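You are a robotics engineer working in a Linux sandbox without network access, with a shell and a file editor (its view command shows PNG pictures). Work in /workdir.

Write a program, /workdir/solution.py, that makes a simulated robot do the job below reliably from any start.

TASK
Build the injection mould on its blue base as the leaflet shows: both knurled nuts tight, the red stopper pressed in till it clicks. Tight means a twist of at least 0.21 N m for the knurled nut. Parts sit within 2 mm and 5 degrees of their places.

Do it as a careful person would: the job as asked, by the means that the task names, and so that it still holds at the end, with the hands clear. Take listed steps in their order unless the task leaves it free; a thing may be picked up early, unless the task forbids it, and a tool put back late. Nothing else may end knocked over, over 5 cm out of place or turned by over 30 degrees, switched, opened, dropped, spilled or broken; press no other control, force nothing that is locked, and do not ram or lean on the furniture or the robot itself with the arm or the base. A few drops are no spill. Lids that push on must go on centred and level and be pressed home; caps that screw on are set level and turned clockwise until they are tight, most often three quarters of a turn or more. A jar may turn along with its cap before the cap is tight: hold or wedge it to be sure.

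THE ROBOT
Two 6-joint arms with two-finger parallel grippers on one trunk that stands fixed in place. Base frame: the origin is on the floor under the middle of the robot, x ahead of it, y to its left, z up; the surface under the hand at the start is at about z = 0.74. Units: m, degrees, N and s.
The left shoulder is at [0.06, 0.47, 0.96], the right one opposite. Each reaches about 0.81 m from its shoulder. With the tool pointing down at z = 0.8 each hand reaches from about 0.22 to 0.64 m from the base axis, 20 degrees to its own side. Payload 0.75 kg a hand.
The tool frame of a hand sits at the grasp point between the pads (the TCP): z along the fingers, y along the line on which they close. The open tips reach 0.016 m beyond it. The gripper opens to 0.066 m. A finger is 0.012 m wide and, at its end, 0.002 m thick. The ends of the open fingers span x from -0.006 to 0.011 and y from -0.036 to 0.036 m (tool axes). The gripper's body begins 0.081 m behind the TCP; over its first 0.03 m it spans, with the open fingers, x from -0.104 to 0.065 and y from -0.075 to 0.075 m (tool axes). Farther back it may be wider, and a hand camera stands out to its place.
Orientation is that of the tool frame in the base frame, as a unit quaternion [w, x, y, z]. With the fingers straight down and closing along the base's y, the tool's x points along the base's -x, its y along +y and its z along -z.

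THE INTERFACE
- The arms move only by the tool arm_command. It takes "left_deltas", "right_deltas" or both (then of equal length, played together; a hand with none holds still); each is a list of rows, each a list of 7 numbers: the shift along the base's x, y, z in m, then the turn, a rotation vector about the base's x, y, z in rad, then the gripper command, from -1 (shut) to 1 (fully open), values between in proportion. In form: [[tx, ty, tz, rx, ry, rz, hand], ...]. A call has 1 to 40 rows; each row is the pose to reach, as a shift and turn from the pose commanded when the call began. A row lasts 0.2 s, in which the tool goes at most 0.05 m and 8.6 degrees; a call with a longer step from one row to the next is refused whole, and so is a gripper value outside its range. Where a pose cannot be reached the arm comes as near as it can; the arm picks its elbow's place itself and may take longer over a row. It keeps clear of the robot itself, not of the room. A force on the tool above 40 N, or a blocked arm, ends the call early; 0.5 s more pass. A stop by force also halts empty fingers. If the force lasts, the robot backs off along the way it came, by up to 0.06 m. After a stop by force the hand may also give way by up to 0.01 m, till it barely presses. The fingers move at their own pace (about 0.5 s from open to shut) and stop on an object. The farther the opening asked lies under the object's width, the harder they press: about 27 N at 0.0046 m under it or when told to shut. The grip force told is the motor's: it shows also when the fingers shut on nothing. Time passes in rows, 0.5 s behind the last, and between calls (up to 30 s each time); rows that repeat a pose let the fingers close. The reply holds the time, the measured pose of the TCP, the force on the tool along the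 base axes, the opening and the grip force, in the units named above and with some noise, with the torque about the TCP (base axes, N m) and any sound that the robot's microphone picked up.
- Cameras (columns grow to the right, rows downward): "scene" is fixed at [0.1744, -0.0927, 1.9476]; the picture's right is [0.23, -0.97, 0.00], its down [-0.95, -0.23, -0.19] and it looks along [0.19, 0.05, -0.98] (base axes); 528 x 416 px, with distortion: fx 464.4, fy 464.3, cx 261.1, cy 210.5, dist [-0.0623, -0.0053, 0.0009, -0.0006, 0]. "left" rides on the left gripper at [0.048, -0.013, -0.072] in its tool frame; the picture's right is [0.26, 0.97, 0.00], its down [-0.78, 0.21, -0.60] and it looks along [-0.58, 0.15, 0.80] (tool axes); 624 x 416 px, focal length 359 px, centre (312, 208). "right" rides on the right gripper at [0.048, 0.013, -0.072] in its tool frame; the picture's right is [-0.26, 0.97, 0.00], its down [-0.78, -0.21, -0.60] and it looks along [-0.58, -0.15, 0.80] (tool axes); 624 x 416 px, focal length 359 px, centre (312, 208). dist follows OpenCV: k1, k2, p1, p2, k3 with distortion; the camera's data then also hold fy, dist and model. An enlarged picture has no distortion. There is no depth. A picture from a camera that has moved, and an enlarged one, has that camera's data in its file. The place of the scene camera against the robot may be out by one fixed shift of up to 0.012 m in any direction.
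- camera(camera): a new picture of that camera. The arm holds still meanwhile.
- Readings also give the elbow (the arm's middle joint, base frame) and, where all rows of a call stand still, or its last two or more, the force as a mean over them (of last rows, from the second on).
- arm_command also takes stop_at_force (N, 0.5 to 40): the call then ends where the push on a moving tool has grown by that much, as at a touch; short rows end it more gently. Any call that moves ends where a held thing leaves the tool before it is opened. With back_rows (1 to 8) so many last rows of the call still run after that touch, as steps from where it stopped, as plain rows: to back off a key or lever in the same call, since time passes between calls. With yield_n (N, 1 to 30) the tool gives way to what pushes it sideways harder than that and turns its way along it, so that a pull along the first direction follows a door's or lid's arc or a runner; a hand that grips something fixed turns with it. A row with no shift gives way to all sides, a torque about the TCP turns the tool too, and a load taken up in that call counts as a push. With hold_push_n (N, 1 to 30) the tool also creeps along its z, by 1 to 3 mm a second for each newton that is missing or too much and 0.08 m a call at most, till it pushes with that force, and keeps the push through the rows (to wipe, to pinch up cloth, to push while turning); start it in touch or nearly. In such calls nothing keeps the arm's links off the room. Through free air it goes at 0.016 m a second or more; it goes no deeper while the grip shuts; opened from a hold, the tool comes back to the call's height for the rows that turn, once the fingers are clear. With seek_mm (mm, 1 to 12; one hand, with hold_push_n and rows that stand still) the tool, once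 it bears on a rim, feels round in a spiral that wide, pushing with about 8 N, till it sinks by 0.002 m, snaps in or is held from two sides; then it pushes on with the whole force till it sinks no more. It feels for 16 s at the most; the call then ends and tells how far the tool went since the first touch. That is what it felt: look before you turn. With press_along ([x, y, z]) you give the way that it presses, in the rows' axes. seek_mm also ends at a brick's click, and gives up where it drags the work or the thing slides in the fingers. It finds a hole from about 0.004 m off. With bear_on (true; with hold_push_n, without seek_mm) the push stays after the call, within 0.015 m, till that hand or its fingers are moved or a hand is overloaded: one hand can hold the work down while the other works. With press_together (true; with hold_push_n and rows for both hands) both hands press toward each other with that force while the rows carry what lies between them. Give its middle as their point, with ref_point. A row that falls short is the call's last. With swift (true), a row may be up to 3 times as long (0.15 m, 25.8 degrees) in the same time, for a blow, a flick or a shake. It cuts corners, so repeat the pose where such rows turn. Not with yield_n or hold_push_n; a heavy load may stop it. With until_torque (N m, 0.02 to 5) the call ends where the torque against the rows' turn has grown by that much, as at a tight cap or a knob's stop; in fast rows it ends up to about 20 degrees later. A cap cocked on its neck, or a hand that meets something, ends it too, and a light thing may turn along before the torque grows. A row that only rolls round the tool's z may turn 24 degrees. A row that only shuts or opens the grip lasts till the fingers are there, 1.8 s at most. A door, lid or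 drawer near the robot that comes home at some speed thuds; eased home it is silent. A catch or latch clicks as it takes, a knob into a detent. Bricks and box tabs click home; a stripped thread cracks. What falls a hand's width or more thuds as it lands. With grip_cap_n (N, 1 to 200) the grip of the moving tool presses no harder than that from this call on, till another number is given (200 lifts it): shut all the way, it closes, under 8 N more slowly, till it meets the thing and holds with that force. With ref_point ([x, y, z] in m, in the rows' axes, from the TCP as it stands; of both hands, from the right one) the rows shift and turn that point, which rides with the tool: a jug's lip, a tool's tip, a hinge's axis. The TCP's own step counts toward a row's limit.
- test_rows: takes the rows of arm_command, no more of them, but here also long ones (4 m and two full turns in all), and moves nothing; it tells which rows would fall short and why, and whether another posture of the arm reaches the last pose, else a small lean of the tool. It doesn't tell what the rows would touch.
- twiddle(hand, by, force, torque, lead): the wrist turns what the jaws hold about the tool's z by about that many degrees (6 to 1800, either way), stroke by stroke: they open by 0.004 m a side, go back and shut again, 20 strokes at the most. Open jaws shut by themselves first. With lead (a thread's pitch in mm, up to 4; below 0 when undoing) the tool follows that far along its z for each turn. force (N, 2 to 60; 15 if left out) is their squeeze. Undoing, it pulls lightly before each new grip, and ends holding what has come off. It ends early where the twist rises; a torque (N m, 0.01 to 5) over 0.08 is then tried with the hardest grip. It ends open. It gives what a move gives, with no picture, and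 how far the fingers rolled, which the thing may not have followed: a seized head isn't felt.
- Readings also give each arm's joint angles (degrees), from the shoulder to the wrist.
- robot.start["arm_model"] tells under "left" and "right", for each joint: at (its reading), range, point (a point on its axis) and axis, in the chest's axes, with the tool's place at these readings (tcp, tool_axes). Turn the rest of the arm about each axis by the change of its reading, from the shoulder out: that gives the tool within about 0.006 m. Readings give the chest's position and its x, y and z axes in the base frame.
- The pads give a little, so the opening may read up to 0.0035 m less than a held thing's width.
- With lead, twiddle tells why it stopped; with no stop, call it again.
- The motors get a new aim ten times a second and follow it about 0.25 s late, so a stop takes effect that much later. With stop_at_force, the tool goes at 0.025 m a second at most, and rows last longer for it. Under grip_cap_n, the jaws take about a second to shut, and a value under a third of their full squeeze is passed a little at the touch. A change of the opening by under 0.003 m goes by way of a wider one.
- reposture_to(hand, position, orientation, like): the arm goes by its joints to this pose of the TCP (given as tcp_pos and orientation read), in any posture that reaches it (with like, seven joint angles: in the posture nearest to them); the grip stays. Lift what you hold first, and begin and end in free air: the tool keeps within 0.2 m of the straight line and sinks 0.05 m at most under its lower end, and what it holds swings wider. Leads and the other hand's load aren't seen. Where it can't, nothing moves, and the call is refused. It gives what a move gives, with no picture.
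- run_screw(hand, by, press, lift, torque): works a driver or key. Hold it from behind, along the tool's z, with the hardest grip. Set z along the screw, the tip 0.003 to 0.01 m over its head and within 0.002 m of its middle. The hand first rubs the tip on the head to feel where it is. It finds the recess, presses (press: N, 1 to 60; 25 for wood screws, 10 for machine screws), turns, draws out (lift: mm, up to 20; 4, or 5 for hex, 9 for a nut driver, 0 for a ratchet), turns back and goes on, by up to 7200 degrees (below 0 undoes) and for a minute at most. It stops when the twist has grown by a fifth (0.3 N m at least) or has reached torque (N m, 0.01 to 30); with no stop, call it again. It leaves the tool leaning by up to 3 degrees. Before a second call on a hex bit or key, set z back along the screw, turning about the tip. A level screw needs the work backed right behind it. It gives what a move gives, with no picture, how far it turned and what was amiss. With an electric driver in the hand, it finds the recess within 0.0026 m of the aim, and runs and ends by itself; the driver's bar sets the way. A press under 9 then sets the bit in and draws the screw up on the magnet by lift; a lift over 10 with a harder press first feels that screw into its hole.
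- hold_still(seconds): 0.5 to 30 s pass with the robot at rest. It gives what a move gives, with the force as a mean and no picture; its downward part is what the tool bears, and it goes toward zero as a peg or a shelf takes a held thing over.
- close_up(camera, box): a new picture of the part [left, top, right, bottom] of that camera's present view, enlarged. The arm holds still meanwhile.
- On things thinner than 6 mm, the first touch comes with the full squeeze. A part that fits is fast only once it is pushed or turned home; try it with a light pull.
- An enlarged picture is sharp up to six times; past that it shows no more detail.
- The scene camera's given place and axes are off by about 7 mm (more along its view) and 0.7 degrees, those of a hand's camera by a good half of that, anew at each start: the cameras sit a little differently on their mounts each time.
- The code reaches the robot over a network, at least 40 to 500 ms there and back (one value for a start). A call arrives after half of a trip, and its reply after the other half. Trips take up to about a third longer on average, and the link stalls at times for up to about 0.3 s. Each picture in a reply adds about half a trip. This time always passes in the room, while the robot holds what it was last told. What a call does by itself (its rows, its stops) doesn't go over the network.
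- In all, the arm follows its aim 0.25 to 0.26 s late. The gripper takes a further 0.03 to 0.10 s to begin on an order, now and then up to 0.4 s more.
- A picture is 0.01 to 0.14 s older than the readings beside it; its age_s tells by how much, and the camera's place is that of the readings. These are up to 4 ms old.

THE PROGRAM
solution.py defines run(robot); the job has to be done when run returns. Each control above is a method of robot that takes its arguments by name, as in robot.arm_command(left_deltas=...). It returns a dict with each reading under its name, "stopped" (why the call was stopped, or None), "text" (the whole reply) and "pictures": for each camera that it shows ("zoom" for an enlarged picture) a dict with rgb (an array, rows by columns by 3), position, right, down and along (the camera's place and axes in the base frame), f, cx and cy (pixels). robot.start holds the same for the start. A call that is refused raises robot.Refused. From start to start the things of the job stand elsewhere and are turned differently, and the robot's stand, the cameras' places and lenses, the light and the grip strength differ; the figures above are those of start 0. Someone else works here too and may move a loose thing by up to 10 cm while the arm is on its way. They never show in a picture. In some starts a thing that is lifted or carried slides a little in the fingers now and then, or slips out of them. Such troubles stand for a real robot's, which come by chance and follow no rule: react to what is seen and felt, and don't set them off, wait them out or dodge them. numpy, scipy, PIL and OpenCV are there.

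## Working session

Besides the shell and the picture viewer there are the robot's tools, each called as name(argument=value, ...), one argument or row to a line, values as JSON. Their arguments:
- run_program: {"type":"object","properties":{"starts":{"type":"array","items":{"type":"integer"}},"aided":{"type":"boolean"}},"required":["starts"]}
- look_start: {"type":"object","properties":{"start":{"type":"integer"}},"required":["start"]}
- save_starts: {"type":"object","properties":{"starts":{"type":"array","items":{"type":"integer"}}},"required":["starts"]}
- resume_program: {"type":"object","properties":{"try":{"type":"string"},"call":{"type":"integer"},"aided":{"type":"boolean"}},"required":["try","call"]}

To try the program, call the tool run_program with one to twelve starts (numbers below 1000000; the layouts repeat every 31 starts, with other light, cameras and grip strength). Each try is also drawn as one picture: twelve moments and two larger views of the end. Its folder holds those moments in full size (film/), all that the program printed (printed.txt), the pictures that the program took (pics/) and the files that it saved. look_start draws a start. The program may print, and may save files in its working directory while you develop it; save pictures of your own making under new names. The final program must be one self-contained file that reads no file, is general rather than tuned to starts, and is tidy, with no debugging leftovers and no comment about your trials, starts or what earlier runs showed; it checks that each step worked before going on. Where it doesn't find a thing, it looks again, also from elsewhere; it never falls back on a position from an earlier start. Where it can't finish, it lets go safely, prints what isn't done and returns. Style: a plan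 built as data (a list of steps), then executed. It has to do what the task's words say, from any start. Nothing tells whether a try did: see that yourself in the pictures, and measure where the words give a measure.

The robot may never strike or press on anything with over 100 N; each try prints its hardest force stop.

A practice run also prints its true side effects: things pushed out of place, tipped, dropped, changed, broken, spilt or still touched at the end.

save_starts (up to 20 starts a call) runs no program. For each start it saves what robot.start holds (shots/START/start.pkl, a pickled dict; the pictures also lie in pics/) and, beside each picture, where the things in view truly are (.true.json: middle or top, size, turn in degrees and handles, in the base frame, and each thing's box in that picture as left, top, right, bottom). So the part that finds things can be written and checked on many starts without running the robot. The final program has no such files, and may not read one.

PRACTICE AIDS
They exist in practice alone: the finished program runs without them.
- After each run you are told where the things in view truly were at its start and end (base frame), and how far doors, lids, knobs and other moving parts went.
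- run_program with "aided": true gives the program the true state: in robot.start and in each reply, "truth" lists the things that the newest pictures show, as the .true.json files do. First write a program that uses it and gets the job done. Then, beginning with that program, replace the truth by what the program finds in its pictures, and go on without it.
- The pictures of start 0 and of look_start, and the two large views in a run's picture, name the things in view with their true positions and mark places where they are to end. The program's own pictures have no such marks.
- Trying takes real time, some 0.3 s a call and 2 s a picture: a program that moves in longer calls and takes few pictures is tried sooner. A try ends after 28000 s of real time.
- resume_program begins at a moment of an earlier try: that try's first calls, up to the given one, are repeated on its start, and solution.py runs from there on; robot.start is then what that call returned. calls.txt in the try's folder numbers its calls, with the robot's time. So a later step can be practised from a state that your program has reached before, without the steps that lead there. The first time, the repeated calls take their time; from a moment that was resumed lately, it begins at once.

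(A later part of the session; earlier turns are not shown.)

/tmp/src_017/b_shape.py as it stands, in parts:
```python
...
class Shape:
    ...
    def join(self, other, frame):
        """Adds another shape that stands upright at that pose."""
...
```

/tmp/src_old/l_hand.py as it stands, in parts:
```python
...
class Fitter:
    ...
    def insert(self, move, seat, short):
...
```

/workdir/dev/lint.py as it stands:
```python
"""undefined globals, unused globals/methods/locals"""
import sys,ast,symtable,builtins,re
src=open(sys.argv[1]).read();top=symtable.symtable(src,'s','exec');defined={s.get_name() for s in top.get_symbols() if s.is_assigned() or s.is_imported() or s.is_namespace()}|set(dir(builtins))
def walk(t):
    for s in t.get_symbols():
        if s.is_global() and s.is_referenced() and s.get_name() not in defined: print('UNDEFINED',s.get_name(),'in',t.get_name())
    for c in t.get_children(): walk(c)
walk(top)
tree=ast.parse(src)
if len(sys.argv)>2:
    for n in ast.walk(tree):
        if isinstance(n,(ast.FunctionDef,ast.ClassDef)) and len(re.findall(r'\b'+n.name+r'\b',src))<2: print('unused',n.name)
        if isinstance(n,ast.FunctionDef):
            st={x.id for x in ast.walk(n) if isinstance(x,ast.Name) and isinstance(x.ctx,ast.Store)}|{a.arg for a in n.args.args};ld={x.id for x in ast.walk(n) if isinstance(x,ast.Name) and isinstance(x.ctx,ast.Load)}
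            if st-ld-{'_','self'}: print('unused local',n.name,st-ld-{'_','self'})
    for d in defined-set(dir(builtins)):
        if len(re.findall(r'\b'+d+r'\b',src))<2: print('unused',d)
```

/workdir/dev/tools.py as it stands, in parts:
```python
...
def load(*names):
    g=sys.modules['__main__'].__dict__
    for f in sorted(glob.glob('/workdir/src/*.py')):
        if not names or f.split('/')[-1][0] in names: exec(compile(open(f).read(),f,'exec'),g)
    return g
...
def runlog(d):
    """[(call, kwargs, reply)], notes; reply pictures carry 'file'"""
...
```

```bash
cd /workdir; cat src/n_build.py
```

```text
# ---------------------------------------------------------------- building

# How a part is set off its aim, time after time, where it does not go in: a shift in x and y, and a turn that moves its ends (mm).
HOPS = [radius * towards(2.4 * count) + twist * Z for count, (radius, twist) in enumerate(
    [(0, 0), (0, 0), (0, 0.5), (0.8, -0.5), (0.8, 0), (0.8, 0.8), (0, 0), (0.5, -0.8), (1.5, 0), (1.5, 0.4), (1.5, -0.4), (1.5, 0), (1.5, 0)])]
STROKE = 160 * DEG  # the wrist turns a nut from this far back to this far ahead
TWIST = 0.37        # N m at the motor that a nut is tightened with; its friction takes about 0.055 N m of that
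LEAST_TWIST = 0.31  # and what will do, and still leaves over 0.21 N m, where the fingers slip before


class Fitting:
    """A held part on its way down to its seat. Heights are those of its underside over the table, in mm."""

    def __init__(self, scene, arm, seat, frame):
        self.scene, self.arm, self.seat, self.frame = scene, arm, seat, frame
        self.short = round(gap(frame, scene.standing() @ seat.frame)[2] / MM)  # how far over its seat it is let go
        self.bias = 0.0

    def at(self, height, hop=0 * X):
        kind = self.seat.kind
        step = np.array([*hop[:2], height + self.bias - self.seat.z, 0, 0, 0 if kind.round else hop[2] / (0.4 * kind.size.max())])
        return nudge(kind.like(self.scene.target(self.seat), self.frame), step * MM)

    @property
    def off(self):
        return gap(self.arm.carried, self.at(0))[:3] / MM

    @property
    def height(self):
        return self.off[2]

    def gauge(self, height, aside):
        """Touches down beside the seat on a face of known height, so as to read heights without bias."""
        self.arm.bring(self.at(height + 4, aside), 0.4)
        self.arm.bring(self.at(height - 4, aside), 0.08)
        note("   gauge", self.off)
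        self.bias = np.clip(self.bias + self.height - height, -3, 3) if self.height < height + 3.5 else 0
        self.arm.bring(self.at(self.height + 5, 0.6 * aside), 0.2)


class Fitter(Handler):
    """Fits the parts into the mould."""

    def next_move(self, part, seat):
        """The part's next move toward a seat, by way of other places if need be, and whether it is the last."""
        relief = self.scene.relief(part)
        stations = [Station(part.frame[None], 0.03, 0)] + seat.stations(self.scene.standing())
        goals = range(1, len(stations))
        move = (route(self.arms, part.kind, stations, goals, relief)
                or route(self.arms, part.kind, stations + free_stations(part.kind, self.scene.bench.frame, relief), goals, relief))
        return move, move is not None and move.target in goals

    def fetch(self, seat):
        """Gets a part one move nearer to a seat; gives its fitting once the hand holds it right over the seat."""
        scene, kind = self.scene, seat.kind
        self.need(kind)
        parts = sorted((part for part in scene.loose if part.kind is kind), key=lambda part: norm(gap(part.frame, scene.target(seat))[:3]))
        for part in parts:
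            move, last = self.next_move(part, seat)
            if move:
                self.pick(part, move)
                return self.line_up(Fitting(scene, move.arm, seat, move.frame)) if last else self.put_down(move.arm, move.frame)
        if not any(self.free_part(part) for part in parts):
            scene.lose(parts[0])
            raise Trouble(f"the {kind.name} cannot be grasped where it lies")

    def line_up(self, job):
        """Takes the held part over its seat, and looks at the grip and the mould on the way."""
        scene, arm, seat, planned = self.scene, job.arm, job.seat, job.arm.grip
        if norm(job.off[:2]) < 4 and job.height < seat.gates[0] - 3:
            self.check_grip(arm)
            return Fitting(scene, arm, seat, seat.kind.like(job.frame, arm.carried))
        self.travel(arm, self.vantage(arm, job.at(seat.gates[0] + 22) @ inv(arm.grip), scene.target(seat)[:3, 3]))
        self.check_grip(arm)
        self.sight_mould(arm)
        if norm(gap(arm.grip, planned) * [1, 1, 1, 0.04, 0.04, 0.04]) > 3 * MM:
            frame = cheapest_pose(arm, seat.stations(scene.standing()), scene.relief())
            if frame is None:
                raise Trouble(f"the {seat.kind.name} lies badly in the fingers")
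            job = Fitting(scene, arm, seat, frame)
        if norm(job.off[:2]) > 8 or norm(gap(arm.carried, job.frame)[3:]) > 10 * DEG:
            self.travel(arm, job.at(seat.gates[0] + 10) @ inv(arm.grip))
        return job

    def look_again(self, arm):
        self.check_grip(arm)
        self.sight_mould(arm, slightly=True)

    def sink(self, job, aim, enough, speed):
        """Lowers the part toward a height. Until it gets low enough, lifts it a little and tries again."""
        arm = job.arm
        for count, hop in enumerate(HOPS):
            arm.bring(job.at(aim, hop), speed)
            note("   sunk", aim, job.off, "OK" if job.height < enough else "BLOCKED")
            if job.height < enough:
                return
            arm.bring(job.at(job.height + 6, HOPS[(count + 1) % len(HOPS)]), 0.2)
            if count % 3 == 0:
                self.look_again(arm)
        if job.seat.kind is BUSH and job.height < job.seat.gates[-1] + 3:
            self.scene.unseat(*self.scene.seats_of(CAVITY))
        raise Trouble(f"the {arm.held.name} does not go in")

    def lower(self, job):
        """Takes the part down through each gate in turn, and on to its seat."""
        rest = job.seat.z + job.short
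        floor, aim = rest if job.short else rest - 3, None
        for gate in job.seat.gates:
            if job.height > gate + 8:
                job.arm.bring(job.at(gate + 5), 0.4)
            if job.height > gate - 3.5:
                aim = max(gate - 7, floor)
                self.sink(job, aim, max(gate - 3.5, rest + 2), 0.08)
        if aim != floor or job.height > rest + 2.5:
            self.sink(job, floor, rest + (3.5 if job.short else 2.5), 0.25)

    def verify(self, arm, seat, part):
        """Looks whether a part that has been let go sits in its seat, and counts it to the mould if so."""
        scene, kind, start = self.scene, seat.kind, arm.tool
        play, proud = (1.2 if kind is CAVITY else 3) * MM, (6 if kind is PIN else 3) * MM
        back = unit((start @ arm.sight.mount)[:3, 2] * [-1, -1, 0])
        for aside in (0.03 * back + 0.02 * Z if kind.plate else None, 0.02 * back + 0.02 * np.cross(Z, back) + 0.025 * Z):
            if aside is not None:
                self.travel(arm, self.clear_of_things(arm, shift(aside) @ start))
            view = self.sight_mould(arm, [(kind.shape, part.frame)])
            home = kind.like(scene.base @ seat.frame, part.frame)
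            screens, prior = [(scene.mould(), scene.base)], stiffness(1, 1, 1.5, 2, 2, 2)
            fits = [locate(kind.shape, shift(Z * lift * MM) @ home, view, prior, 0.003, screens, 1) for lift in (0, 4, 9)]
            found = max(fits, key=lambda f: f.score + 0.04 * (f is fits[0]))
            off = gap(inv(scene.base) @ found.frame, inv(scene.base) @ home)
            note("  seated", kind.name, found.score, off / np.repeat([MM, DEG], 3), view=view.frame, items=[(kind.name, found.frame)])
            astray = norm(off[:2]) + abs(off[5]) * 0.4 * kind.size[0] * kind.plate
            if found.score > 0.43 and astray < play and off[2] < proud and norm(off[3:5]) < (3 if kind.plate else 6) * DEG:
                return scene.seat(part, seat)
        if found.score > 0.45:
            part.frame, part.fresh = found.frame, True
        else:
            scene.lose(part)
        raise Trouble(f"the {kind.name} does not sit right")

    def let_go(self, job):
        self.verify(job.arm, job.seat, self.release(job.arm, job.at(job.seat.z)))

    def recover(self):
        """Also looks whether the pins still stand, as long as no plate holds them."""
        super().recover()
        for seat in [] if self.scene.seats_of(RETAINER) else self.scene.seats_of(PIN):
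            arm = self.look_down(self.scene.target(seat)[:3, 3], 0, 0.19)
            self.verify(arm, seat, self.scene.unseat(seat))

    def put_in(self, seat):
        if job := self.fetch(seat):
            self.lower(job)
            self.let_go(job)

    def stand_in_recess(self, seat):
        """The recess is so shallow that the hand first feels for the height of its rim."""
        if job := self.fetch(seat):
            arm, rim = job.arm, seat.gates[0]
            for count, hop in enumerate(HOPS):
                if count % 3 == 0:
                    job.gauge(rim, 9 * self.scene.standing()[:3, 1])
                arm.settle(job.at(rim + 3.5, hop) @ inv(arm.grip), 0.6 * MM)
                arm.bring(job.at(rim - 6, hop), 0.08)
                note("   sunk", job.off)
                if job.height < rim - 2.5:
                    return self.let_go(job)
                arm.bring(job.at(job.height + 5, hop), 0.2)
                if count % 3 == 2:
                    self.look_again(arm)
            raise Trouble("the pin does not go into its recess")

    def lay_centred(self, seat):
        """Nothing guides this plate well, so the hand centres it just over its seat and lets it go there."""
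        if job := self.fetch(seat):
            self.lower(job)
            hover = job.height + 3
            job.arm.bring(job.at(hover), 0.2)
            self.look_again(job.arm)
            job.arm.settle(job.at(hover) @ inv(job.arm.grip), 0.4 * MM, 0.058)
            note("   hover", job.off)
            self.let_go(job)

    def screw_on(self, seat):
        """Sets a nut over its stud, where it rests on the thread, and turns it down until it is tight."""
        if job := self.fetch(seat):
            arm, stud = job.arm, seat.gates[0]
            if job.height > stud - 3:
                arm.bring(job.at(stud + 5), 0.4)
                self.sink(job, stud - 7, stud - 3.5, 0.08)
                arm.bring(job.at(stud - 10), 0.12)
            nut = self.open_hand(arm, job.at(seat.z))
            tight = self.screw_down(arm, nut.frame[:3, 3])
            self.withdraw(arm, nut)
            if not tight:
                raise Trouble("the nut does not get tight")
            self.verify(arm, seat, nut)

    def screw_down(self, arm, middle):
        """Turns the nut there by long quick strokes while it runs freely, and by small steps once it resists."""
        twists, free = [], True
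        for _ in range(20):
            arm.set_jaws(arm.girth + PLAY)
            arm.moor()
            arm.roll(-STROKE if free else -60 * DEG)
            arm.settle(pose(hand_turn(heading(-arm.tool[:3, 0])), middle) @ shift(-TIP * [0.4 if free else 1, 0, 0.75]), MM)
            arm.set_jaws(0)
            if free:
                free = not arm.roll(STROKE, until_torque=0.12)
            else:
                twists.append(arm.tighten(TWIST))
                free = twists[-1] < TWIST / 2
                if twists[-1] > TWIST or sum(twist > LEAST_TWIST for twist in twists) > 2:
                    return True
        return False

    def press_in(self, seat):
        """Puts the stopper's stem into its hole and bears on it ever harder until it is heard to click."""
        if job := self.fetch(seat):
            arm, rim, forces = job.arm, seat.gates[0], [6, 9, 12, 16, 20, 26]
            arm.bring(job.at(rim + 5), 0.4)
            arm.heard = ""
            self.sink(job, rim - 6, rim - 2.5, 0.08)
            while not ("snap" in arm.heard or "click" in arm.heard):
                if not forces:
                    raise Trouble("the stopper does not click")
                arm.bear_down(forces.pop(0))
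                note("   pressed", job.off)
            arm.follow([arm.q])
            self.scene.seat(self.release(arm, job.at(seat.z)), seat)
```

```bash
cd /workdir; cat dev/n.sh; cat dev/v.py; cat dev/resume.py; cat dev/mk.sh; ls dev; dev/n.sh 022_21 'follow|roll|sunk|settled|vantage' | cut -c1-190 | sed -n '1,400p' | awk '/lay the cavity/{p=1} p' | head -120
```

```text
#!/bin/bash
# n.sh RUN_START [grep -v pattern]
d=/workdir/runs/${1/_/_start}; cat $d/printed.txt | tail -5; grep -v -E "${2:-follow|found|calibration}" $d/notes.txt | tr -s ' ' | sed 's/\[ /[/g; s/ \]/]/g' | cut -c1-170
"""v.py RUN PIC[:zoom].. : noted pictures with their fitted outlines; zoom>0 crops about the last item"""
import sys;sys.path.insert(0,'dev')
from tools import *
load();K={k.name:k for k in KINDS}
ims=[]
for a in sys.argv[1:]:
    if '_' in a: log,notes=runlog(a.replace('_','_start'));P=[p for c,kw,r in log[1:] if not isinstance(r,str) for p in r['pictures'].values()];continue
    raw=a.endswith('r');a=a.rstrip('r');n,z=(a.split(':')+[0])[:2];n=int(n);z=float(z)
    N=[kw for c,p,t,kw in notes if p==n and 'view' in kw];v=View(rgb(P[n-1]),N[-1]['view'] if N else np.eye(4));sc=(z or 1)*624/v.size[0]
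    items=[(K[k].shape,f) for kw in N for k,f in kw['items']]
    im=draw(v,[],sc)
    for k,(sh,T) in enumerate([] if raw else items):
        for p in (Trace(v,sh,T,[i for j,i in enumerate(items) if j!=k and not(i[0] is sh and norm(i[1][:3,3]-T[:3,3])<.012)]).pixels+.5)*sc-.5: cv2.circle(im,(int(p[0]*16),int(p[1]*16)),10,[(255,0,255),(0,255,255),(255,255,0)][k%3],-1,cv2.LINE_AA,4)
    if z: im=cv2.getRectSubPix(im,(624,416),tuple((v.pixels(items[-1][1][:3,3]) if items else v.centre)*sc))
    im=cv2.resize(im,(624,416));cv2.putText(im,str(n),(3,18),0,.6,(255,255,0),2);ims.append(im)
show(ims,3 if len(ims)!=4 else 2,1 if len(ims)<5 else .85)
"""resume.py RUN_START CALL -> /tmp/state.py : the last state noted at or before that call; Fitter(robot) then starts from it"""
import sys,pickle
log,notes=pickle.load(open('runs/'+sys.argv[1].replace('_','_start')+'/log.pkl','rb'))
c,p,t,kw=[n for n in notes if n[3].get('state') and n[0]<=int(sys.argv[2])][-1];print('state at call',c,t)
st={k:v for k,v in log[0][2].items() if k not in('truth','text')}
open('/tmp/state.py','w').write(f'''

_STATE={kw['state']!r}
_START={pickle.dumps(st)!r}
_init=Watcher.__init__
def _resumed(f,robot):
    import pickle
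    now,S=robot.start,pickle.loads(_STATE);robot.start=pickle.loads(_START);K={{k.name:k for k in KINDS}}
    for p in robot.start['pictures'].values(): p['rgb']=np.zeros((416,624,3),np.uint8)
    _init(f,robot);f.arms=both_arms(robot)
    now=robot.hold_still(seconds=0.5)
    frame,hulls,rods,pins=S['bench'];f.scene=s=Scene(Bench(frame,Shape(hulls,rods),pins),S['leaflet'])
    for a,(e,m,b,adrift,opening,aim,q,w) in zip(f.arms,S['arms']):
        a.linkage.errors,a.sight.mount,a.sight.backdrop,a.opening=e,m,(b,s.bench.trays),opening;a.read(now)
    s.base,s.placed=S['base'],S['placed']
    s.fitted=[k for n,x,*_ in S['fitted'] for k in _seats() if (k.kind.name,k.x)==(n,x)]
    s.loose,s.missing=([Part(K[n],*r) for n,*r in S[k]] for k in('loose','missing'))
Watcher.__init__=_resumed
''')
#!/bin/bash
# usage: dev/mk.sh [extra files]  -> solution.py with recorder
cd /workdir; cat src/*.py "$@" dev/rec.py > solution.py; python3 dev/lint.py solution.py && wc -l solution.py
bias.py
findtest.py
kin0.py
lay.py
lint.py
mk.sh
mock.py
moves.py
n.sh
pintest.py
plantest.py
rec.py
resume.py
sub.py
tools.py
trays.py
v.py
vis0.py
x0.py
x1.py
x2.py
x3.py
x4.py
x5.py
x6.py
x7.py
x8.py
x9.py
 647.0 c288 p77 STEP lay the cavity plate on the core plate 1
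 659.1 c291 p78 confirm cavity plate 0.75 [1.19 0.75 0.92 -0.05 0.12 -0.19]
 666.0 c294 p78 gripped cavity plate 55.90 of 56.00 33.00
 670.9 c296 p79 grip cavity plate 0.80 [-0.62 -0.1 1.51 0.72 -0.05 -0.18]
 670.9 c297 p80 mould 0.63 58.01 [0.23 1. 1.04 -0.05 0.02 -0.3]
 687.5 c305 p81 grip cavity plate 0.80 [-0.05 -0.01 0.06 -0.01 0.2 -0.]
 687.5 c306 p82 mould 0.66 24.16 [-0.8 -0.19 -0.26 -0.02 0. 0.05]
 700.1 c314 p82 hover [-0. -0.27 79.48]
 705.6 c318 p83 mould 0.63 53.02 [-0.18 2.23 -0.73 -0.13 0.18 -0.33]
 705.6 c318 p83 seated cavity plate 0.80 [-1.39 -0.18 -0.48 -0.01 0.01 0.08]
 708.0 c320 p84 mould 0.74 70.25 [-0. -0.35 -0.59 -0.07 0.11 0.16]
 708.0 c320 p84 seated cavity plate 0.82 [-1.09 -0.05 -0.43 -0. 0.13 -0.01]
 708.0 c320 p84 TRUE cavity plate [-2. 0.06] [77. 97.] 0 0.00
 708.0 c320 p84 STEP put the first guide bush on its pillar 1
 714.5 c322 p85 confirm guide bush 0.60 [0.62 -0.66 0.56 0.31 -0.28 0.06]
 720.4 c325 p85 gripped guide bush 16.70 of 17.60 33.00
 726.4 c327 p86 grip guide bush 0.75 [0.32 0.23 -2.33 -0.22 -0.25 -0.]
 726.4 c328 p87 mould 0.61 200.78 [0.04 -0.92 -0.5 0.42 0.16 0.]
 745.3 c337 p88 mould 0.65 201.45 [0.15 1.79 -2.23 -0.18 -0.01 0.02]
 745.3 c337 p88 seated guide bush 0.60 [-0.07 -0.08 -0.33 0.31 0.5 -0.]
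 745.3 c337 p88 TRUE guide bush [-58.03 -0.33] [77. 108.] 0 141.00
 745.3 c337 p88 STEP put the second guide bush on its pillar 1
 752.2 c339 p89 confirm guide bush 0.62 [0.81 -1.01 0.35 -0.18 -0.27 0.13]
 758.1 c342 p89 gripped guide bush 16.50 of 17.60 33.20
 764.9 c344 p90 grip guide bush 0.74 [0.6 0.18 -1.74 -0.22 -1.12 0.05]
 764.9 c345 p91 mould 0.73 146.40 [-0.57 -0.14 -2.3 -0.09 -0.22 -0.53]
 784.7 c354 p92 grip guide bush 0.50 [0.6 0.2 -0.6 -0.34 1.02 0.09]
 784.7 c355 p93 mould 0.57 76.20 [0.27 -0.11 -0.05 -0.02 0.03 -0.12]
 797.4 c362 p94 grip guide bush 0.53 [0.13 -0.01 -0.09 0.11 0.19 -0.03]
 797.4 c363 p95 mould 0.56 73.13 [0.25 -0.01 0.11 -0. 0.06 -0.1]
 809.9 c370 p96 grip guide bush 0.52 [0.09 -0. -0.02 0. 0.4 -0.]
 809.9 c371 p97 mould 0.60 78.49 [-0.05 -0.02 0.04 -0.03 0.05 -0.02]
 822.5 c378 p98 grip guide bush 0.56 [-0.15 -0.06 0.15 0.11 -0.15 -0.03]
 822.5 c379 p99 mould 0.61 77.18 [-0.36 0.12 0.25 -0.02 0.02 0.04]
 835.5 c386 p100 grip guide bush 0.51 [0.23 0.02 -0.18 0.02 0.48 -0.01]
 835.5 c387 p101 mould 0.62 82.04 [0. -0.12 -0.05 -0.03 0.04 -0.03]
 835.5 c387 p101 TROUBLE Trouble('the guide bush does not go in')
 843.5 c390 p102 grip guide bush 0.75 [-0.64 -0.16 0.71 0.09 -0.88 -0.02]
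 851.6 c395 p103 confirm guide bush 0.63 [0.63 0.85 -0.6 -0.17 0.35 0.05]
 851.6 c395 p103 STEP lay the cavity plate on the core plate 2
 862.1 c398 p104 confirm cavity plate 0.65 [0.21 -2.68 0.42 0.31 -0.15 0.28]
 868.8 c401 p104 gripped cavity plate 55.90 of 56.00 33.60
 868.8 c402 p105 grip cavity plate 0.80 [-0.11 0.04 -0.31 -0.1 0.06 0.08]
 872.8 c405 p106 grip cavity plate 0.82 [-0.03 0. 0.01 0.01 0.38 -0.04]
 872.8 c406 p107 mould 0.38 40.97 [0.96 -0.46 0.19 -0.01 -0.01 0.12]
 893.6 c420 p107 hover [0.15 -1.69 82.47]
 898.9 c424 p108 mould 0.63 70.83 [-0.12 -2.33 -1.73 0.14 -0.05 0.73]
 898.9 c424 p108 seated cavity plate 0.78 [0.62 -0.21 0.68 -0.18 -0.17 -0.67]
 901.3 c426 p109 mould 0.63 109.54 [0.23 0.52 -1.43 0.09 -0.21 -0.25]
 901.3 c426 p109 seated cavity plate 0.76 [0.37 0.03 0.13 -0.22 -0.36 -0.35]
 901.3 c426 p109 TRUE cavity plate [1. -0.03] [77. 97.] 0 -1.00
 901.3 c426 p109 STEP put the second guide bush on its pillar 2
 913.0 c429 p110 confirm guide bush 0.66 [0.24 -0.19 -0.5 -0.08 0.48 -0.07]
 920.5 c433 p110 gripped guide bush 16.20 of 17.60 33.20
 926.0 c435 p111 grip guide bush 0.68 [0.94 0.11 -1.95 0.26 -1.3 -0.06]
 926.0 c436 p112 mould 0.69 105.10 [-0.8 2.66 -1.24 -0.46 0.29 -0.61]
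 946.5 c445 p113 grip guide bush 0.57 [0.19 0.08 -0.26 -0.21 0.35 0.03]
 946.5 c446 p114 mould 0.66 97.01 [0.29 -0.32 -0.18 -0.04 0.05 0.14]
 959.2 c453 p115 grip guide bush 0.56 [0.17 0.06 -0.13 -0.16 0.31 0.03]
 959.2 c454 p116 mould 0.66 97.63 [0.16 0.03 -0.01 -0.01 -0.01 0.05]
 971.9 c461 p117 grip guide bush 0.58 [0.16 0.05 -0.1 -0.11 0.35 0.02]
 971.9 c462 p118 mould 0.68 88.23 [-0.4 -0.09 -0.21 -0.03 0.03 -0.11]
 984.9 c469 p119 grip guide bush 0.60 [0.14 0.03 -0.07 -0.06 0.27 0.01]
 984.9 c470 p120 mould 0.67 97.52 [-0.22 0.02 0.06 0.02 0.02 0.06]
 997.6 c477 p121 grip guide bush 0.58 [-0.62 -0.18 0.49 0.29 -0.99 -0.04]
 997.6 c478 p122 mould 0.67 98.57 [0.49 -0. 0.24 0.08 -0.06 0.04]
 997.6 c478 p122 TROUBLE Trouble('the guide bush does not go in')
1005.6 c481 p123 grip guide bush 0.72 [0.09 -0.01 0.09 -0.04 0.29 0.01]
1013.8 c486 p124 confirm guide bush 0.51 [0.82 0.55 -0.37 -0.29 0.43 -0.]
1013.8 c486 p124 STEP lay the cavity plate on the core plate 3
1023.9 c489 p125 confirm cavity plate 0.65 [0.08 -2.68 -0.04 0.27 -0.11 0.48]
1030.3 c492 p125 gripped cavity plate 55.90 of 56.00 33.10
1030.3 c493 p126 grip cavity plate 0.77 [-0.08 0.04 -0.25 -0.06 0.08 -0.12]
1034.4 c496 p127 grip cavity plate 0.76 [-0.01 0. 0.02 -0.03 0.26 0.01]
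1034.4 c497 p128 mould 0.36 39.02 [0.4 -0.31 -0.14 0.02 -0.08 -0.13]
1056.5 c511 p128 hover [0.53 -1.96 82.66]
1061.8 c515 p129 mould 0.62 70.01 [-0.18 -2.21 -1.8 0.16 -0.02 0.72]
1061.8 c515 p129 seated cavity plate 0.77 [0.3 -0.66 0.76 -0.1 -0.38 -0.71]
1064.2 c517 p130 mould 0.59 77.02 [0.4 0.16 -1.5 0.1 -0.14 -0.05]
1064.2 c517 p130 seated cavity plate 0.77 [-0.11 -0.72 -0.01 -0.36 -0.14 -0.75]
1064.2 c517 p130 TROUBLE Trouble('the cavity plate does not sit right')
1064.2 c517 p130 STEP lay the cavity plate on the core plate 4
1067.1 c519 p131 confirm cavity plate 0.64 [-0.54 0.31 0.11 0.04 0.15 -0.02]
1073.0 c522 p131 gripped cavity plate 55.90 of 56.00 33.00
1073.0 c523 p132 grip cavity plate 0.77 [-0.36 0.06 -0.42 0.08 0. -0.44]
1076.7 c526 p133 grip cavity plate 0.77 [0.01 0. -0.02 0.04 0.21 0.04]
1076.7 c527 p134 mould 0.56 56.28 [-0.23 -0.45 0.28 -0.02 0.01 -0.01]
1079.2 c528 p134 hover [0.01 -0.14 79.62]
1084.5 c532 p135 mould 0.61 67.99 [-0.16 0.12 -1.86 0.12 -0.04 0.12]
1084.5 c532 p135 seated cavity plate 0.77 [-0.09 0.05 0.45 -0.24 -0.19 -0.18]
1084.5 c532 p135 TRUE cavity plate [0. 0.] [77. 97.] 0 0.00
1084.5 c532 p135 STEP put the second guide bush on its pillar 3
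1095.9 c535 p136 confirm guide bush 0.50 [0.39 -0.16 -0.45 -0.44 0.2 0.12]
1101.9 c538 p136 gripped guide bush 16.20 of 17.60 33.30
1107.3 c540 p137 grip guide bush 0.75 [0.03 0.14 -1.85 0.14 -1.58 -0.02]
1107.3 c541 p138 mould 0.78 182.18 [-0.18 3.02 -1.28 -0.05 -0.02 -0.32]
1130.1 c551 p139 mould 0.57 54.44 [-0.34 0.3 -1.36 -0.26 -0.05 -0.27]
1130.1 c551 p139 seated guide bush 0.57 [-0.44 0.05 -0.12 -0.59 -0.22 0.]
1130.1 c551 p139 TRUE guide bush [-57.03 -0.87] [77. 108.] 0 135.00
1130.1 c551 p139 TRUE guide bush [59.03 0.83] [77. 108.] 0 44.00
1130.1 c551 p139 STEP put the top plate on the bushes 1
1136.0 c553 p140 confirm top plate 0.80 [0.45 -0.74 0.6 -0.41 -0.18 -0.33]
1142.4 c556 p140 gripped top plate 55.60 of 56.00 33.10
1147.1 c558 p141 grip top plate 0.79 [-0.21 -0.12 0.62 0.34 -0.49 -0.23]
1147.1 c559 p142 mould 0.58 84.30 [-0.14 -0.58 -0.82 -0.28 0.17 0.3]
1167.5 c569 p143 mould 0.64 46.58 [0.23 0.47 -0.15 -0.44 0.27 0.2]
1167.5 c569 p143 seated top plate 0.83 [0.94 -0.35 -2.62 0.01 -0.64 -0.08]
1167.5 c569 p143 TRUE top plate [1. -0.03] [97. 109.] 0 0.00
1167.5 c569 p143 STEP screw the first knurled nut tight 1
1172.7 c571 p144 confirm knurled nut 0.53 [0.7 3.16 0.65 0.28 -3.06 0.3]
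1198.6 c584 p144 TROUBLE Trouble('the fingers did not get down at the knurled nut')
1198.6 c584 p144 STEP screw the first knurled nut tight 2
1206.7 c587 p145 confirm knurled nut 0.60 [0.58 -0.28 -0.3 0.92 -3.64 0.94]
1233.8 c597 p145 TROUBLE Trouble('the fingers did not get down at the knurled nut')
1233.8 c597 p145 STEP screw the first knurled nut tight 3
1236.1 c599 p146 confirm knurled nut 0.61 [-0.16 -0.34 0.06 0.58 -0.35 0.65]
1289.7 c615 p146 TROUBLE Trouble('the fingers did not get down at the knurled nut')
1289.7 c615 p146 STEP screw the first knurled nut tight 4
1291.9 c617 p147 confirm knurled nut 0.61 [0.15 0.11 -0.04 0.38 0.18 0.45]
1345.9 c633 p147 TROUBLE Trouble('the fingers did not get down at the knurled nut')
```

```bash
cd /workdir; dev/n.sh 022_21 'xxxx' | awk '/screw the first knurled nut tight 1/{p=1} p' | head -34; for r in 017_22 017_12 017_14 022_0 022_4; do echo $r; dev/n.sh $r | grep -E 'seated cavity|TRUE cavity|hover|TROUBLE'; done; python3 dev/v.py 022_21 144 145:2 80 82 83 84
```

```text
1167.5 c569 p143 STEP screw the first knurled nut tight 1
1167.5 c569 p143 route knurled nut [0, 1] 4.25 right lean 29 0 slack 322 90 roll 128 -1 tip [-2.5 0. -3.5] checked 2 2
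1172.7 c570 p143 follow right 17 miss [-1.2 -0.2 0.] [0.41 0.03 0.12 -0.31 0.36 0.7] F [1.1, 2.0, -2.3] w 38.1 
1172.7 c571 p144 confirm knurled nut 0.53 [0.7 3.16 0.65 0.28 -3.06 0.3]
1174.2 c572 p144 follow right 5 miss [0.3 -3.8 15.7] [-1.43 -4.02 -0.11 8.72 0.05 -10.09] F [0.2, 1.1, 0.8] w 38.1 
1176.2 c573 p144 follow right 5 miss [1.4 -5.1 16.6] [-1.83 -4.23 -0.29 9.94 0.23 -11.75] F [-0.6, -3.2, 1.8] w 38.1 
1178.2 c574 p144 follow right 5 miss [1.7 -3.6 17.2] [-1.7 -4.23 -0.4 9.63 0.23 -11.1] F [0.2, 0.0, 1.7] w 38.1 
1180.2 c575 p144 follow right 5 miss [1.8 -3.9 16.1] [-1.79 -4.04 -0.39 9.5 0.06 -11.32] F [0.5, -0.6, 1.7] w 38.1 
1182.2 c576 p144 follow right 5 miss [1.4 -4.5 16.1] [-1.78 -4.13 -0.15 8.99 0.04 -10.57] F [-0.8, -3.2, 1.6] w 38.1 
1184.2 c577 p144 follow right 5 miss [1.2 -3.6 16.1] [-1.61 -3.99 -0.42 9.51 0.23 -10.81] F [0.1, 1.0, 1.3] w 38.1 
1186.2 c578 p144 follow right 5 miss [1. -4.8 17.4] [-1.71 -4.36 -0.41 10.52 0.43 -12.] F [0.1, -1.1, 1.4] w 38.1 
1188.2 c579 p144 follow right 5 miss [2.2 -3.2 17.7] [-1.84 -4.33 -0.42 9.6 0.06 -11.31] F [0.1, -0.1, 1.2] w 38.1 
1190.2 c580 p144 follow right 5 miss [1.7 -3.7 16.6] [-1.75 -4.13 -0.41 9.62 0.14 -11.2] F [0.1, -0.8, 1.8] w 38.1 
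1192.3 c581 p144 follow right 5 miss [2.2 -4. 17.1] [-1.85 -4.24 -0.4 9.69 0.17 -11.72] F [-0.4, 1.0, 1.4] w 38.1 
1194.3 c582 p144 follow right 5 miss [2.4 -3.2 17.2] [-1.74 -4.11 -0.44 8.97 0.32 -10.37] F [0.0, -1.1, 2.5] w 38.1 
1194.3 c582 p144 settled 1.46 [0.84 -2.8 16.85 -0.29 2.7 -1.12]
1195.9 c583 p144 follow right 8 miss [0.9 -2.5 38.3] [-2.17 -8.93 -0.55 18.92 0.83 -21.6] F [0.8, 1.0, 2.1] w 38.1 
1198.6 c584 p144 follow right 8 miss [5.4 -1.2 39.4] [-2.71 -8.7 -1.19 19.01 1.1 -22.05] F [-0.1, -0.4, 1.8] w 38.1 
1198.6 c584 p144 TROUBLE Trouble('the fingers did not get down at the knurled nut')
1198.6 c584 p144 STEP screw the first knurled nut tight 2
1198.6 c584 p144 route knurled nut [0, 1] 4.00 right lean 32 0 slack 323 90 roll -45 -1 tip [-2.5 0. -3.5] checked 2 2
1206.7 c586 p144 follow right 30 miss [2.3 -5.2 36.4] [0.8 -7.1 1.21 3.42 4.27 -4.91] F [0.4, -0.2, 0.0] w 38.1 
1206.7 c587 p145 confirm knurled nut 0.60 [0.58 -0.28 -0.3 0.92 -3.64 0.94]
1209.6 c588 p145 follow right 9 miss [4.5 -0.5 44.3] [0.56 -8.59 1. 5.94 3.66 -7.24] F [0.0, 0.0, 1.9] w 38.1 
1212.2 c589 p145 follow right 8 miss [5.7 -1.2 45.3] [0.58 -8.58 1. 5.62 4.15 -6.76] F [-0.4, -0.1, 1.6] w 38.1 
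1214.8 c590 p145 follow right 8 miss [4.5 -1.2 43.3] [0.78 -8.21 0.96 5.74 4.14 -6.78] F [-1.3, -1.7, 2.9] w 38.1 
1217.4 c591 p145 follow right 8 miss [5. -0.1 44.] [0.69 -8.32 0.95 5.35 3.95 -6.56] F [-0.8, -0.1, 2.4] w 38.1 
1220.0 c592 p145 follow right 8 miss [3.5 -0.7 42.6] [0.92 -8.13 0.94 5.86 4.04 -6.94] F [-1.8, -0.8, 1.3] w 38.1 
1222.7 c593 p145 follow right 8 miss [4.1 0.1 44.8] [0.79 -8.5 0.73 6.52 4.08 -7.67] F [-1.3, -1.1, 2.6] w 38.1 
1225.3 c594 p145 follow right 8 miss [4.8 1.2 45.3] [0.79 -8.47 0.72 5.82 4.05 -6.77] F [-0.6, 1.2, 1.9] w 38.1 
1228.0 c595 p145 follow right 8 miss [3.6 -0. 44.5] [0.97 -8.46 0.93 5.94 4.14 -6.77] F [-1.0, -1.2, 2.2] w 38.1 
1228.0 c595 p145 settled 1.32 [2.04 -0.95 43.85 1.57 -2.89 -0.73]
1230.2 c596 p145 follow right 11 miss [5.4 0.8 67.6] [1.3 -13.06 1.51 10.44 5.51 -12.07] F [-0.9, 0.5, 1.5] w 38.1 
1233.8 c597 p145 follow right 12 miss [6.7 2.6 69.9] [1.18 -13.36 1.41 10.12 5.44 -12.01] F [-0.1, 1.1, 3.2] w 38.1 
017_22
 177.2 c74 p25 TROUBLE Trouble('the spacer block is not where it was')
 197.8 c84 p28 TROUBLE Trouble('the arm was stopped: stopped in row 8 (left hand): the held thing left the tool; the commanded pose is now the measured one')
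 693.8 c307 p85 hover [-0.26 -0.25 77.67]
 699.3 c311 p86 seated cavity plate 0.77 [1.06 0.29 0. -0.11 0.18 -0.03]
 699.3 c311 p86 TRUE cavity plate [1. -0.04] [77. 97.] 0 0.00
 986.5 c422 p103 TROUBLE Trouble('the knurled nut is not where it was')
017_12
 125.1 c59 p22 TROUBLE Trouble('the arm was stopped: stopped in row 10 (right hand): the held thing left the tool; the commanded pose is now the measured one')
 683.1 c355 p95 hover [-0.01 0.04 81.12]
 688.0 c359 p96 seated cavity plate 0.73 [-0.36 -0.92 0.2 -0.12 0.15 0.67]
 689.8 c361 p97 seated cavity plate 0.80 [0.16 -1.26 -0.48 0.12 -0.15 1.07]
 689.8 c361 p97 TROUBLE Trouble('the cavity plate does not sit right')
 726.2 c386 p101 hover [0.92 -1.32 80.66]
 730.9 c390 p102 seated cavity plate 0.79 [-0.64 -1.31 -0.09 -0.12 -0.01 -0.09]
 732.8 c392 p103 seated cavity plate 0.72 [-0.08 -1.55 -0.13 0.09 0.25 -0.37]
 732.8 c392 p103 TROUBLE Trouble('the cavity plate does not sit right')
 760.0 c415 p107 hover [0.36 0. 82.45]
 764.6 c419 p108 seated cavity plate 0.74 [-0.07 -0.25 0.04 -0.76 0.15 -0.22]
 764.6 c419 p108 TRUE cavity plate [0. 0.] [77. 97.] 0 179.00
 889.9 c484 p123 TROUBLE Trouble('the arm was stopped: stopped in row 9 (right hand): the held thing left the tool; the commanded pose is now the measured one')
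1075.4 c561 p133 TROUBLE Trouble('the knurled nut has moved')
1077.9 c563 p134 TROUBLE Trouble('the knurled nut has moved')
1081.6 c565 p135 TROUBLE Trouble('the knurled nut has moved')
1084.5 c567 p136 TROUBLE Trouble('the knurled nut has moved')
1094.5 c573 p137 TROUBLE Trouble('the arm was stopped: stopped in row 9 (right hand): the held thing left the tool; the commanded pose is now the measured one')
1115.5 c582 p140 TROUBLE Trouble('the knurled nut has moved')
1118.1 c584 p141 TROUBLE Trouble('the knurled nut has moved')
1121.0 c586 p142 TROUBLE Trouble('the knurled nut has moved')
1124.2 c588 p143 TROUBLE Trouble('the knurled nut has moved')
1158.1 c603 p147 TROUBLE Trouble('the knurled nut is not where it was')
1402.2 c715 p164 TROUBLE Trouble('the arm was stopped: stopped in row 14 (right hand): the held thing left the tool; the commanded pose is now the measured one')
017_14
 368.7 c142 p32 TROUBLE the knurled nut is not where it was
022_0
 94.2 c42 p19 TROUBLE Trouble('the ejector plate is not where it was')
 615.2 c309 p81 hover [-0.31 -0. 82.01]
 619.8 c313 p82 seated cavity plate 0.79 [0.03 -0.03 0.89 -0.2 -0.11 0.19]
 619.8 c313 p82 TRUE cavity plate [0. 0.] [77. 97.] 0 180.00
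 667.0 c338 p87 TROUBLE Trouble('the fingers missed the guide bush')
 687.8 c349 p90 TROUBLE Trouble('the fingers missed the guide bush')
 712.3 c358 p94 TROUBLE Trouble('the guide bush has moved')
022_4
 107.1 c42 p19 TROUBLE Trouble('the spacer block is not where it was')
 583.3 c259 p63 TROUBLE Trouble('the arm was stopped: stopped in row 13 (right hand): the held thing left the tool; the commanded pose is now the measured one')
 896.4 c410 p101 TROUBLE Trouble('the arm was stopped: stopped in row 9 (left hand): the held thing left the tool; the commanded pose is now the measured one')
1002.2 c463 p112 hover [-0.02 -0.15 76.82]
1007.5 c467 p113 seated cavity plate 0.77 [0.04 0.13 -0.88 0.14 -0. -0.32]
1007.5 c467 p113 TRUE cavity plate [-0.16 0.99] [77. 97.] 0 179.00
1496.9 c705 p146 TROUBLE Trouble('the stopper does not click')
```

View /tmp/m.png

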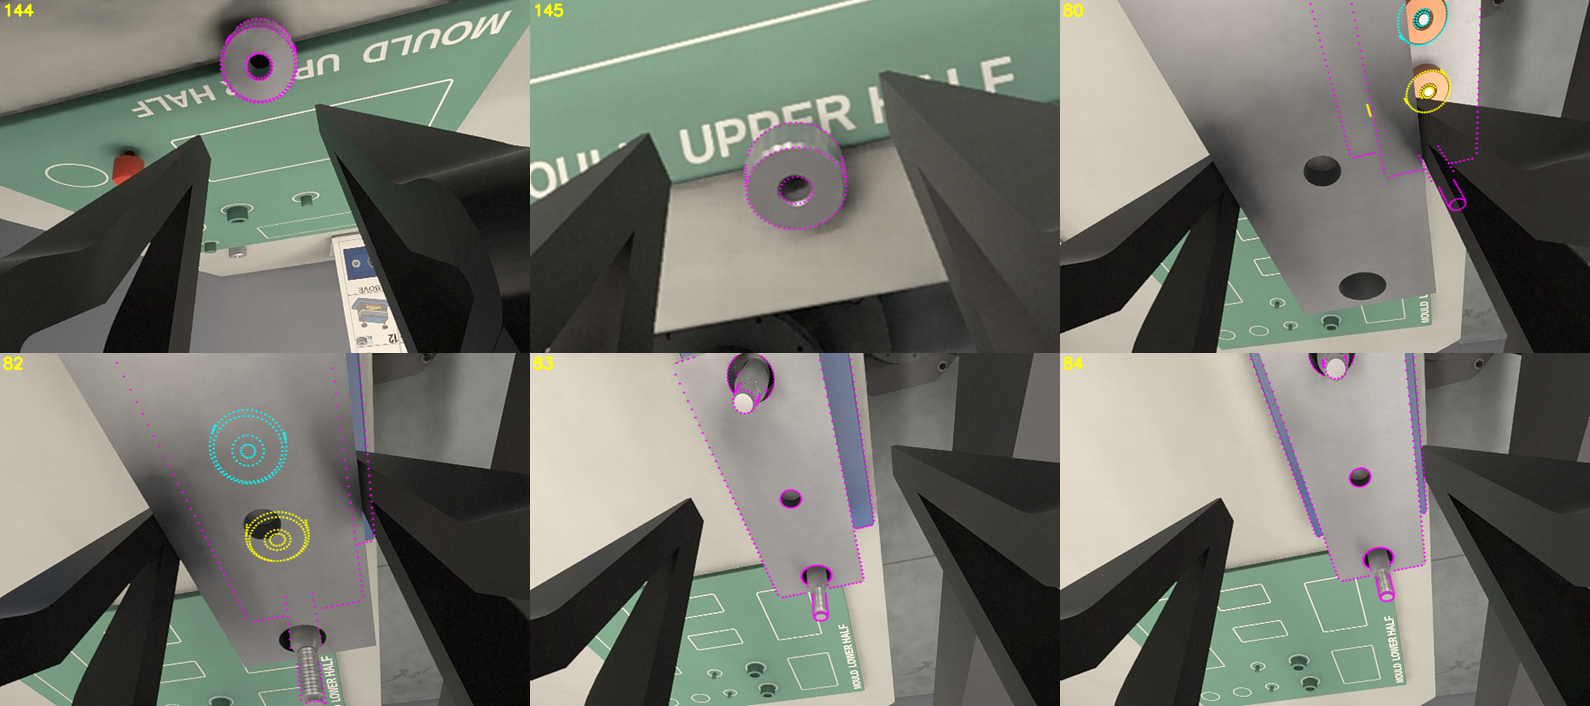

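```bash
cd /workdir; cat > /tmp/a.py <<'E'
import sys;sys.path.insert(0,'dev')
from tools import *
load()
log,notes=runlog('022_start21')
for c in (570,572,584,586,597):
    n,kw,r=log[c]; print(c,n); print('\n'.join(l for l in r['text'].splitlines() if not l.startswith(('left','chest','truth')))[:900])
print(log[0][2]['arm_model']['right']['range'])
E
python3 /tmp/a.py; grep -l "short" runs/*/calls.txt | head -3
```

```text
570 arm_command
time_s: 1172.7
right_tcp_pos: [0.2538, -0.2045, 0.8041]
right_orientation: [0.265, -0.076, 0.961, -0.01]
right_ft_force: [1.1, 2.0, -2.3]
right_moment: [-0.07, -0.01, 0.0]
right_grip_width: 0.0381
right_grasp_force: 0.0
right_joint angles: [70.6, 13.8, 0.0, 136.7, -61.3, 32.7, 115.4]
right_elbow: [0.103, -0.348, 1.237]
right joints allow a turn about the tool's z of: [60.0, -50.0]
572 arm_command
time_s: 1174.2
right_tcp_pos: [0.2541, -0.2049, 0.8038]
right_orientation: [0.267, -0.073, 0.961, -0.007]
right_ft_force: [0.2, 1.1, 0.8]
right_moment: [-0.07, 0.01, -0.02]
right_grip_width: 0.0381
right_grasp_force: 0.1
right_joint angles: [70.6, 13.8, 0.0, 137.0, -62.4, 32.4, 116.8]
right_elbow: [0.103, -0.348, 1.237]
right hand out of reach, approached as far as the arm can: row 1 (row 1: the arm would meet the robot's body; short by 0.005 m and 1.0 degrees)
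right joints allow a turn about the tool's z of: [40.0, -30.0]
584 arm_command
time_s: 1198.6
right_tcp_pos: [0.258, -0.2031, 0.8034]
right_orientation: [0.255, -0.067, 0.965, -0.007]
right_ft_force: [-0.1, -0.4, 1.8]
right_moment: [-0.07, -0.03, 0.01]
right_grip_width: 0.0381
right_grasp_force: 0.0
right_joint angles: [69.3, 14.0, 0.0, 135.8, -59.1, 31.9, 113.1]
right_elbow: [0.1059, -0.3479, 1.2369]
right joints allow a turn about the tool's z of: [50.0, -40.0]
586 arm_command
time_s: 1206.7
right_tcp_pos: [0.2568, -0.2062, 0.8384]
right_orientation: [0.002, 0.947, 0.075, 0.311]
right_ft_force: [0.4, -0.2, 0.0]
right_moment: [-0.02, -0.03, -0.05]
right_grip_width: 0.0381
right_grasp_force: 0.1
right_joint angles: [72.8, 7.9, 0.0, 138.3, -63.9, 37.9, -62.6]
right_elbow: [0.0901, -0.3738, 1.249]
right joints allow a turn about the tool's z of: [230.0, -110.0]
597 arm_command
time_s: 1233.8
right_tcp_pos: [0.2583, -0.1996, 0.833]
right_orientation: [-0.024, 0.934, 0.067, 0.35]
right_ft_force: [-0.1, 1.1, 3.2]
right_moment: [-0.08, -0.02, -0.03]
right_grip_width: 0.0381
right_grasp_force: 0.0
right_joint angles: [74.9, 10.4, 0.0, 140.0, -76.4, 38.5, -47.0]
right_elbow: [0.089, -0.3609, 1.2439]
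right joints allow a turn about the tool's z of: [0.0, 0.0]
[[-175.0, 175.0], [-104.0, 70.0], [0.0, 0.0], [2.0, 178.0], [-175.0, 175.0], [-105.0, 126.0], [-175.0, 175.0]]
```

```bash
cd /workdir; ls runs/022_start21 runs/022_start21/film; cat > /tmp/a.py <<'E'
import sys,glob,re;sys.path.insert(0,'dev')
from tools import *
from collections import Counter
load()
for d in sorted(glob.glob('runs/0[12]*/log.pkl')):
    log,notes=runlog(d.split('/')[1]);C=Counter()
    for c,(n,kw,r) in enumerate(log):
        if isinstance(r,str): C['refused '+r[:80]]+=1;continue
        for l in r.get('text','').splitlines():
            if 'reach' in l or 'would' in l: C[re.sub(r'[\d.]+','#',l)[45:130]]+=1
    if C: print(d,dict(C))
E
python3 /tmp/a.py | cut -c1-420
```

```text
runs/022_start21:
calls.txt
film
film.png
log.pkl
notes.txt
pics
printed.txt
solution.py

runs/022_start21/film:
00_0s.png
01_53s.png
02_120s.png
03_197s.png
04_320s.png
05_446s.png
06_695s.png
07_908s.png
08_1118s.png
09_1381s.png
10_1615s.png
11_1931s.png
runs/022_start1/log.pkl {"the arm can: row # (row #: the arm would meet the robot's body; short by # m and # de": 4, 'the arm can: row # (row #: the arm is stretched; short by # m and # degrees)': 4}
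runs/022_start21/log.pkl {" the arm can: row # (row #: the arm would meet the robot's body; short by # m and # d": 4}
```

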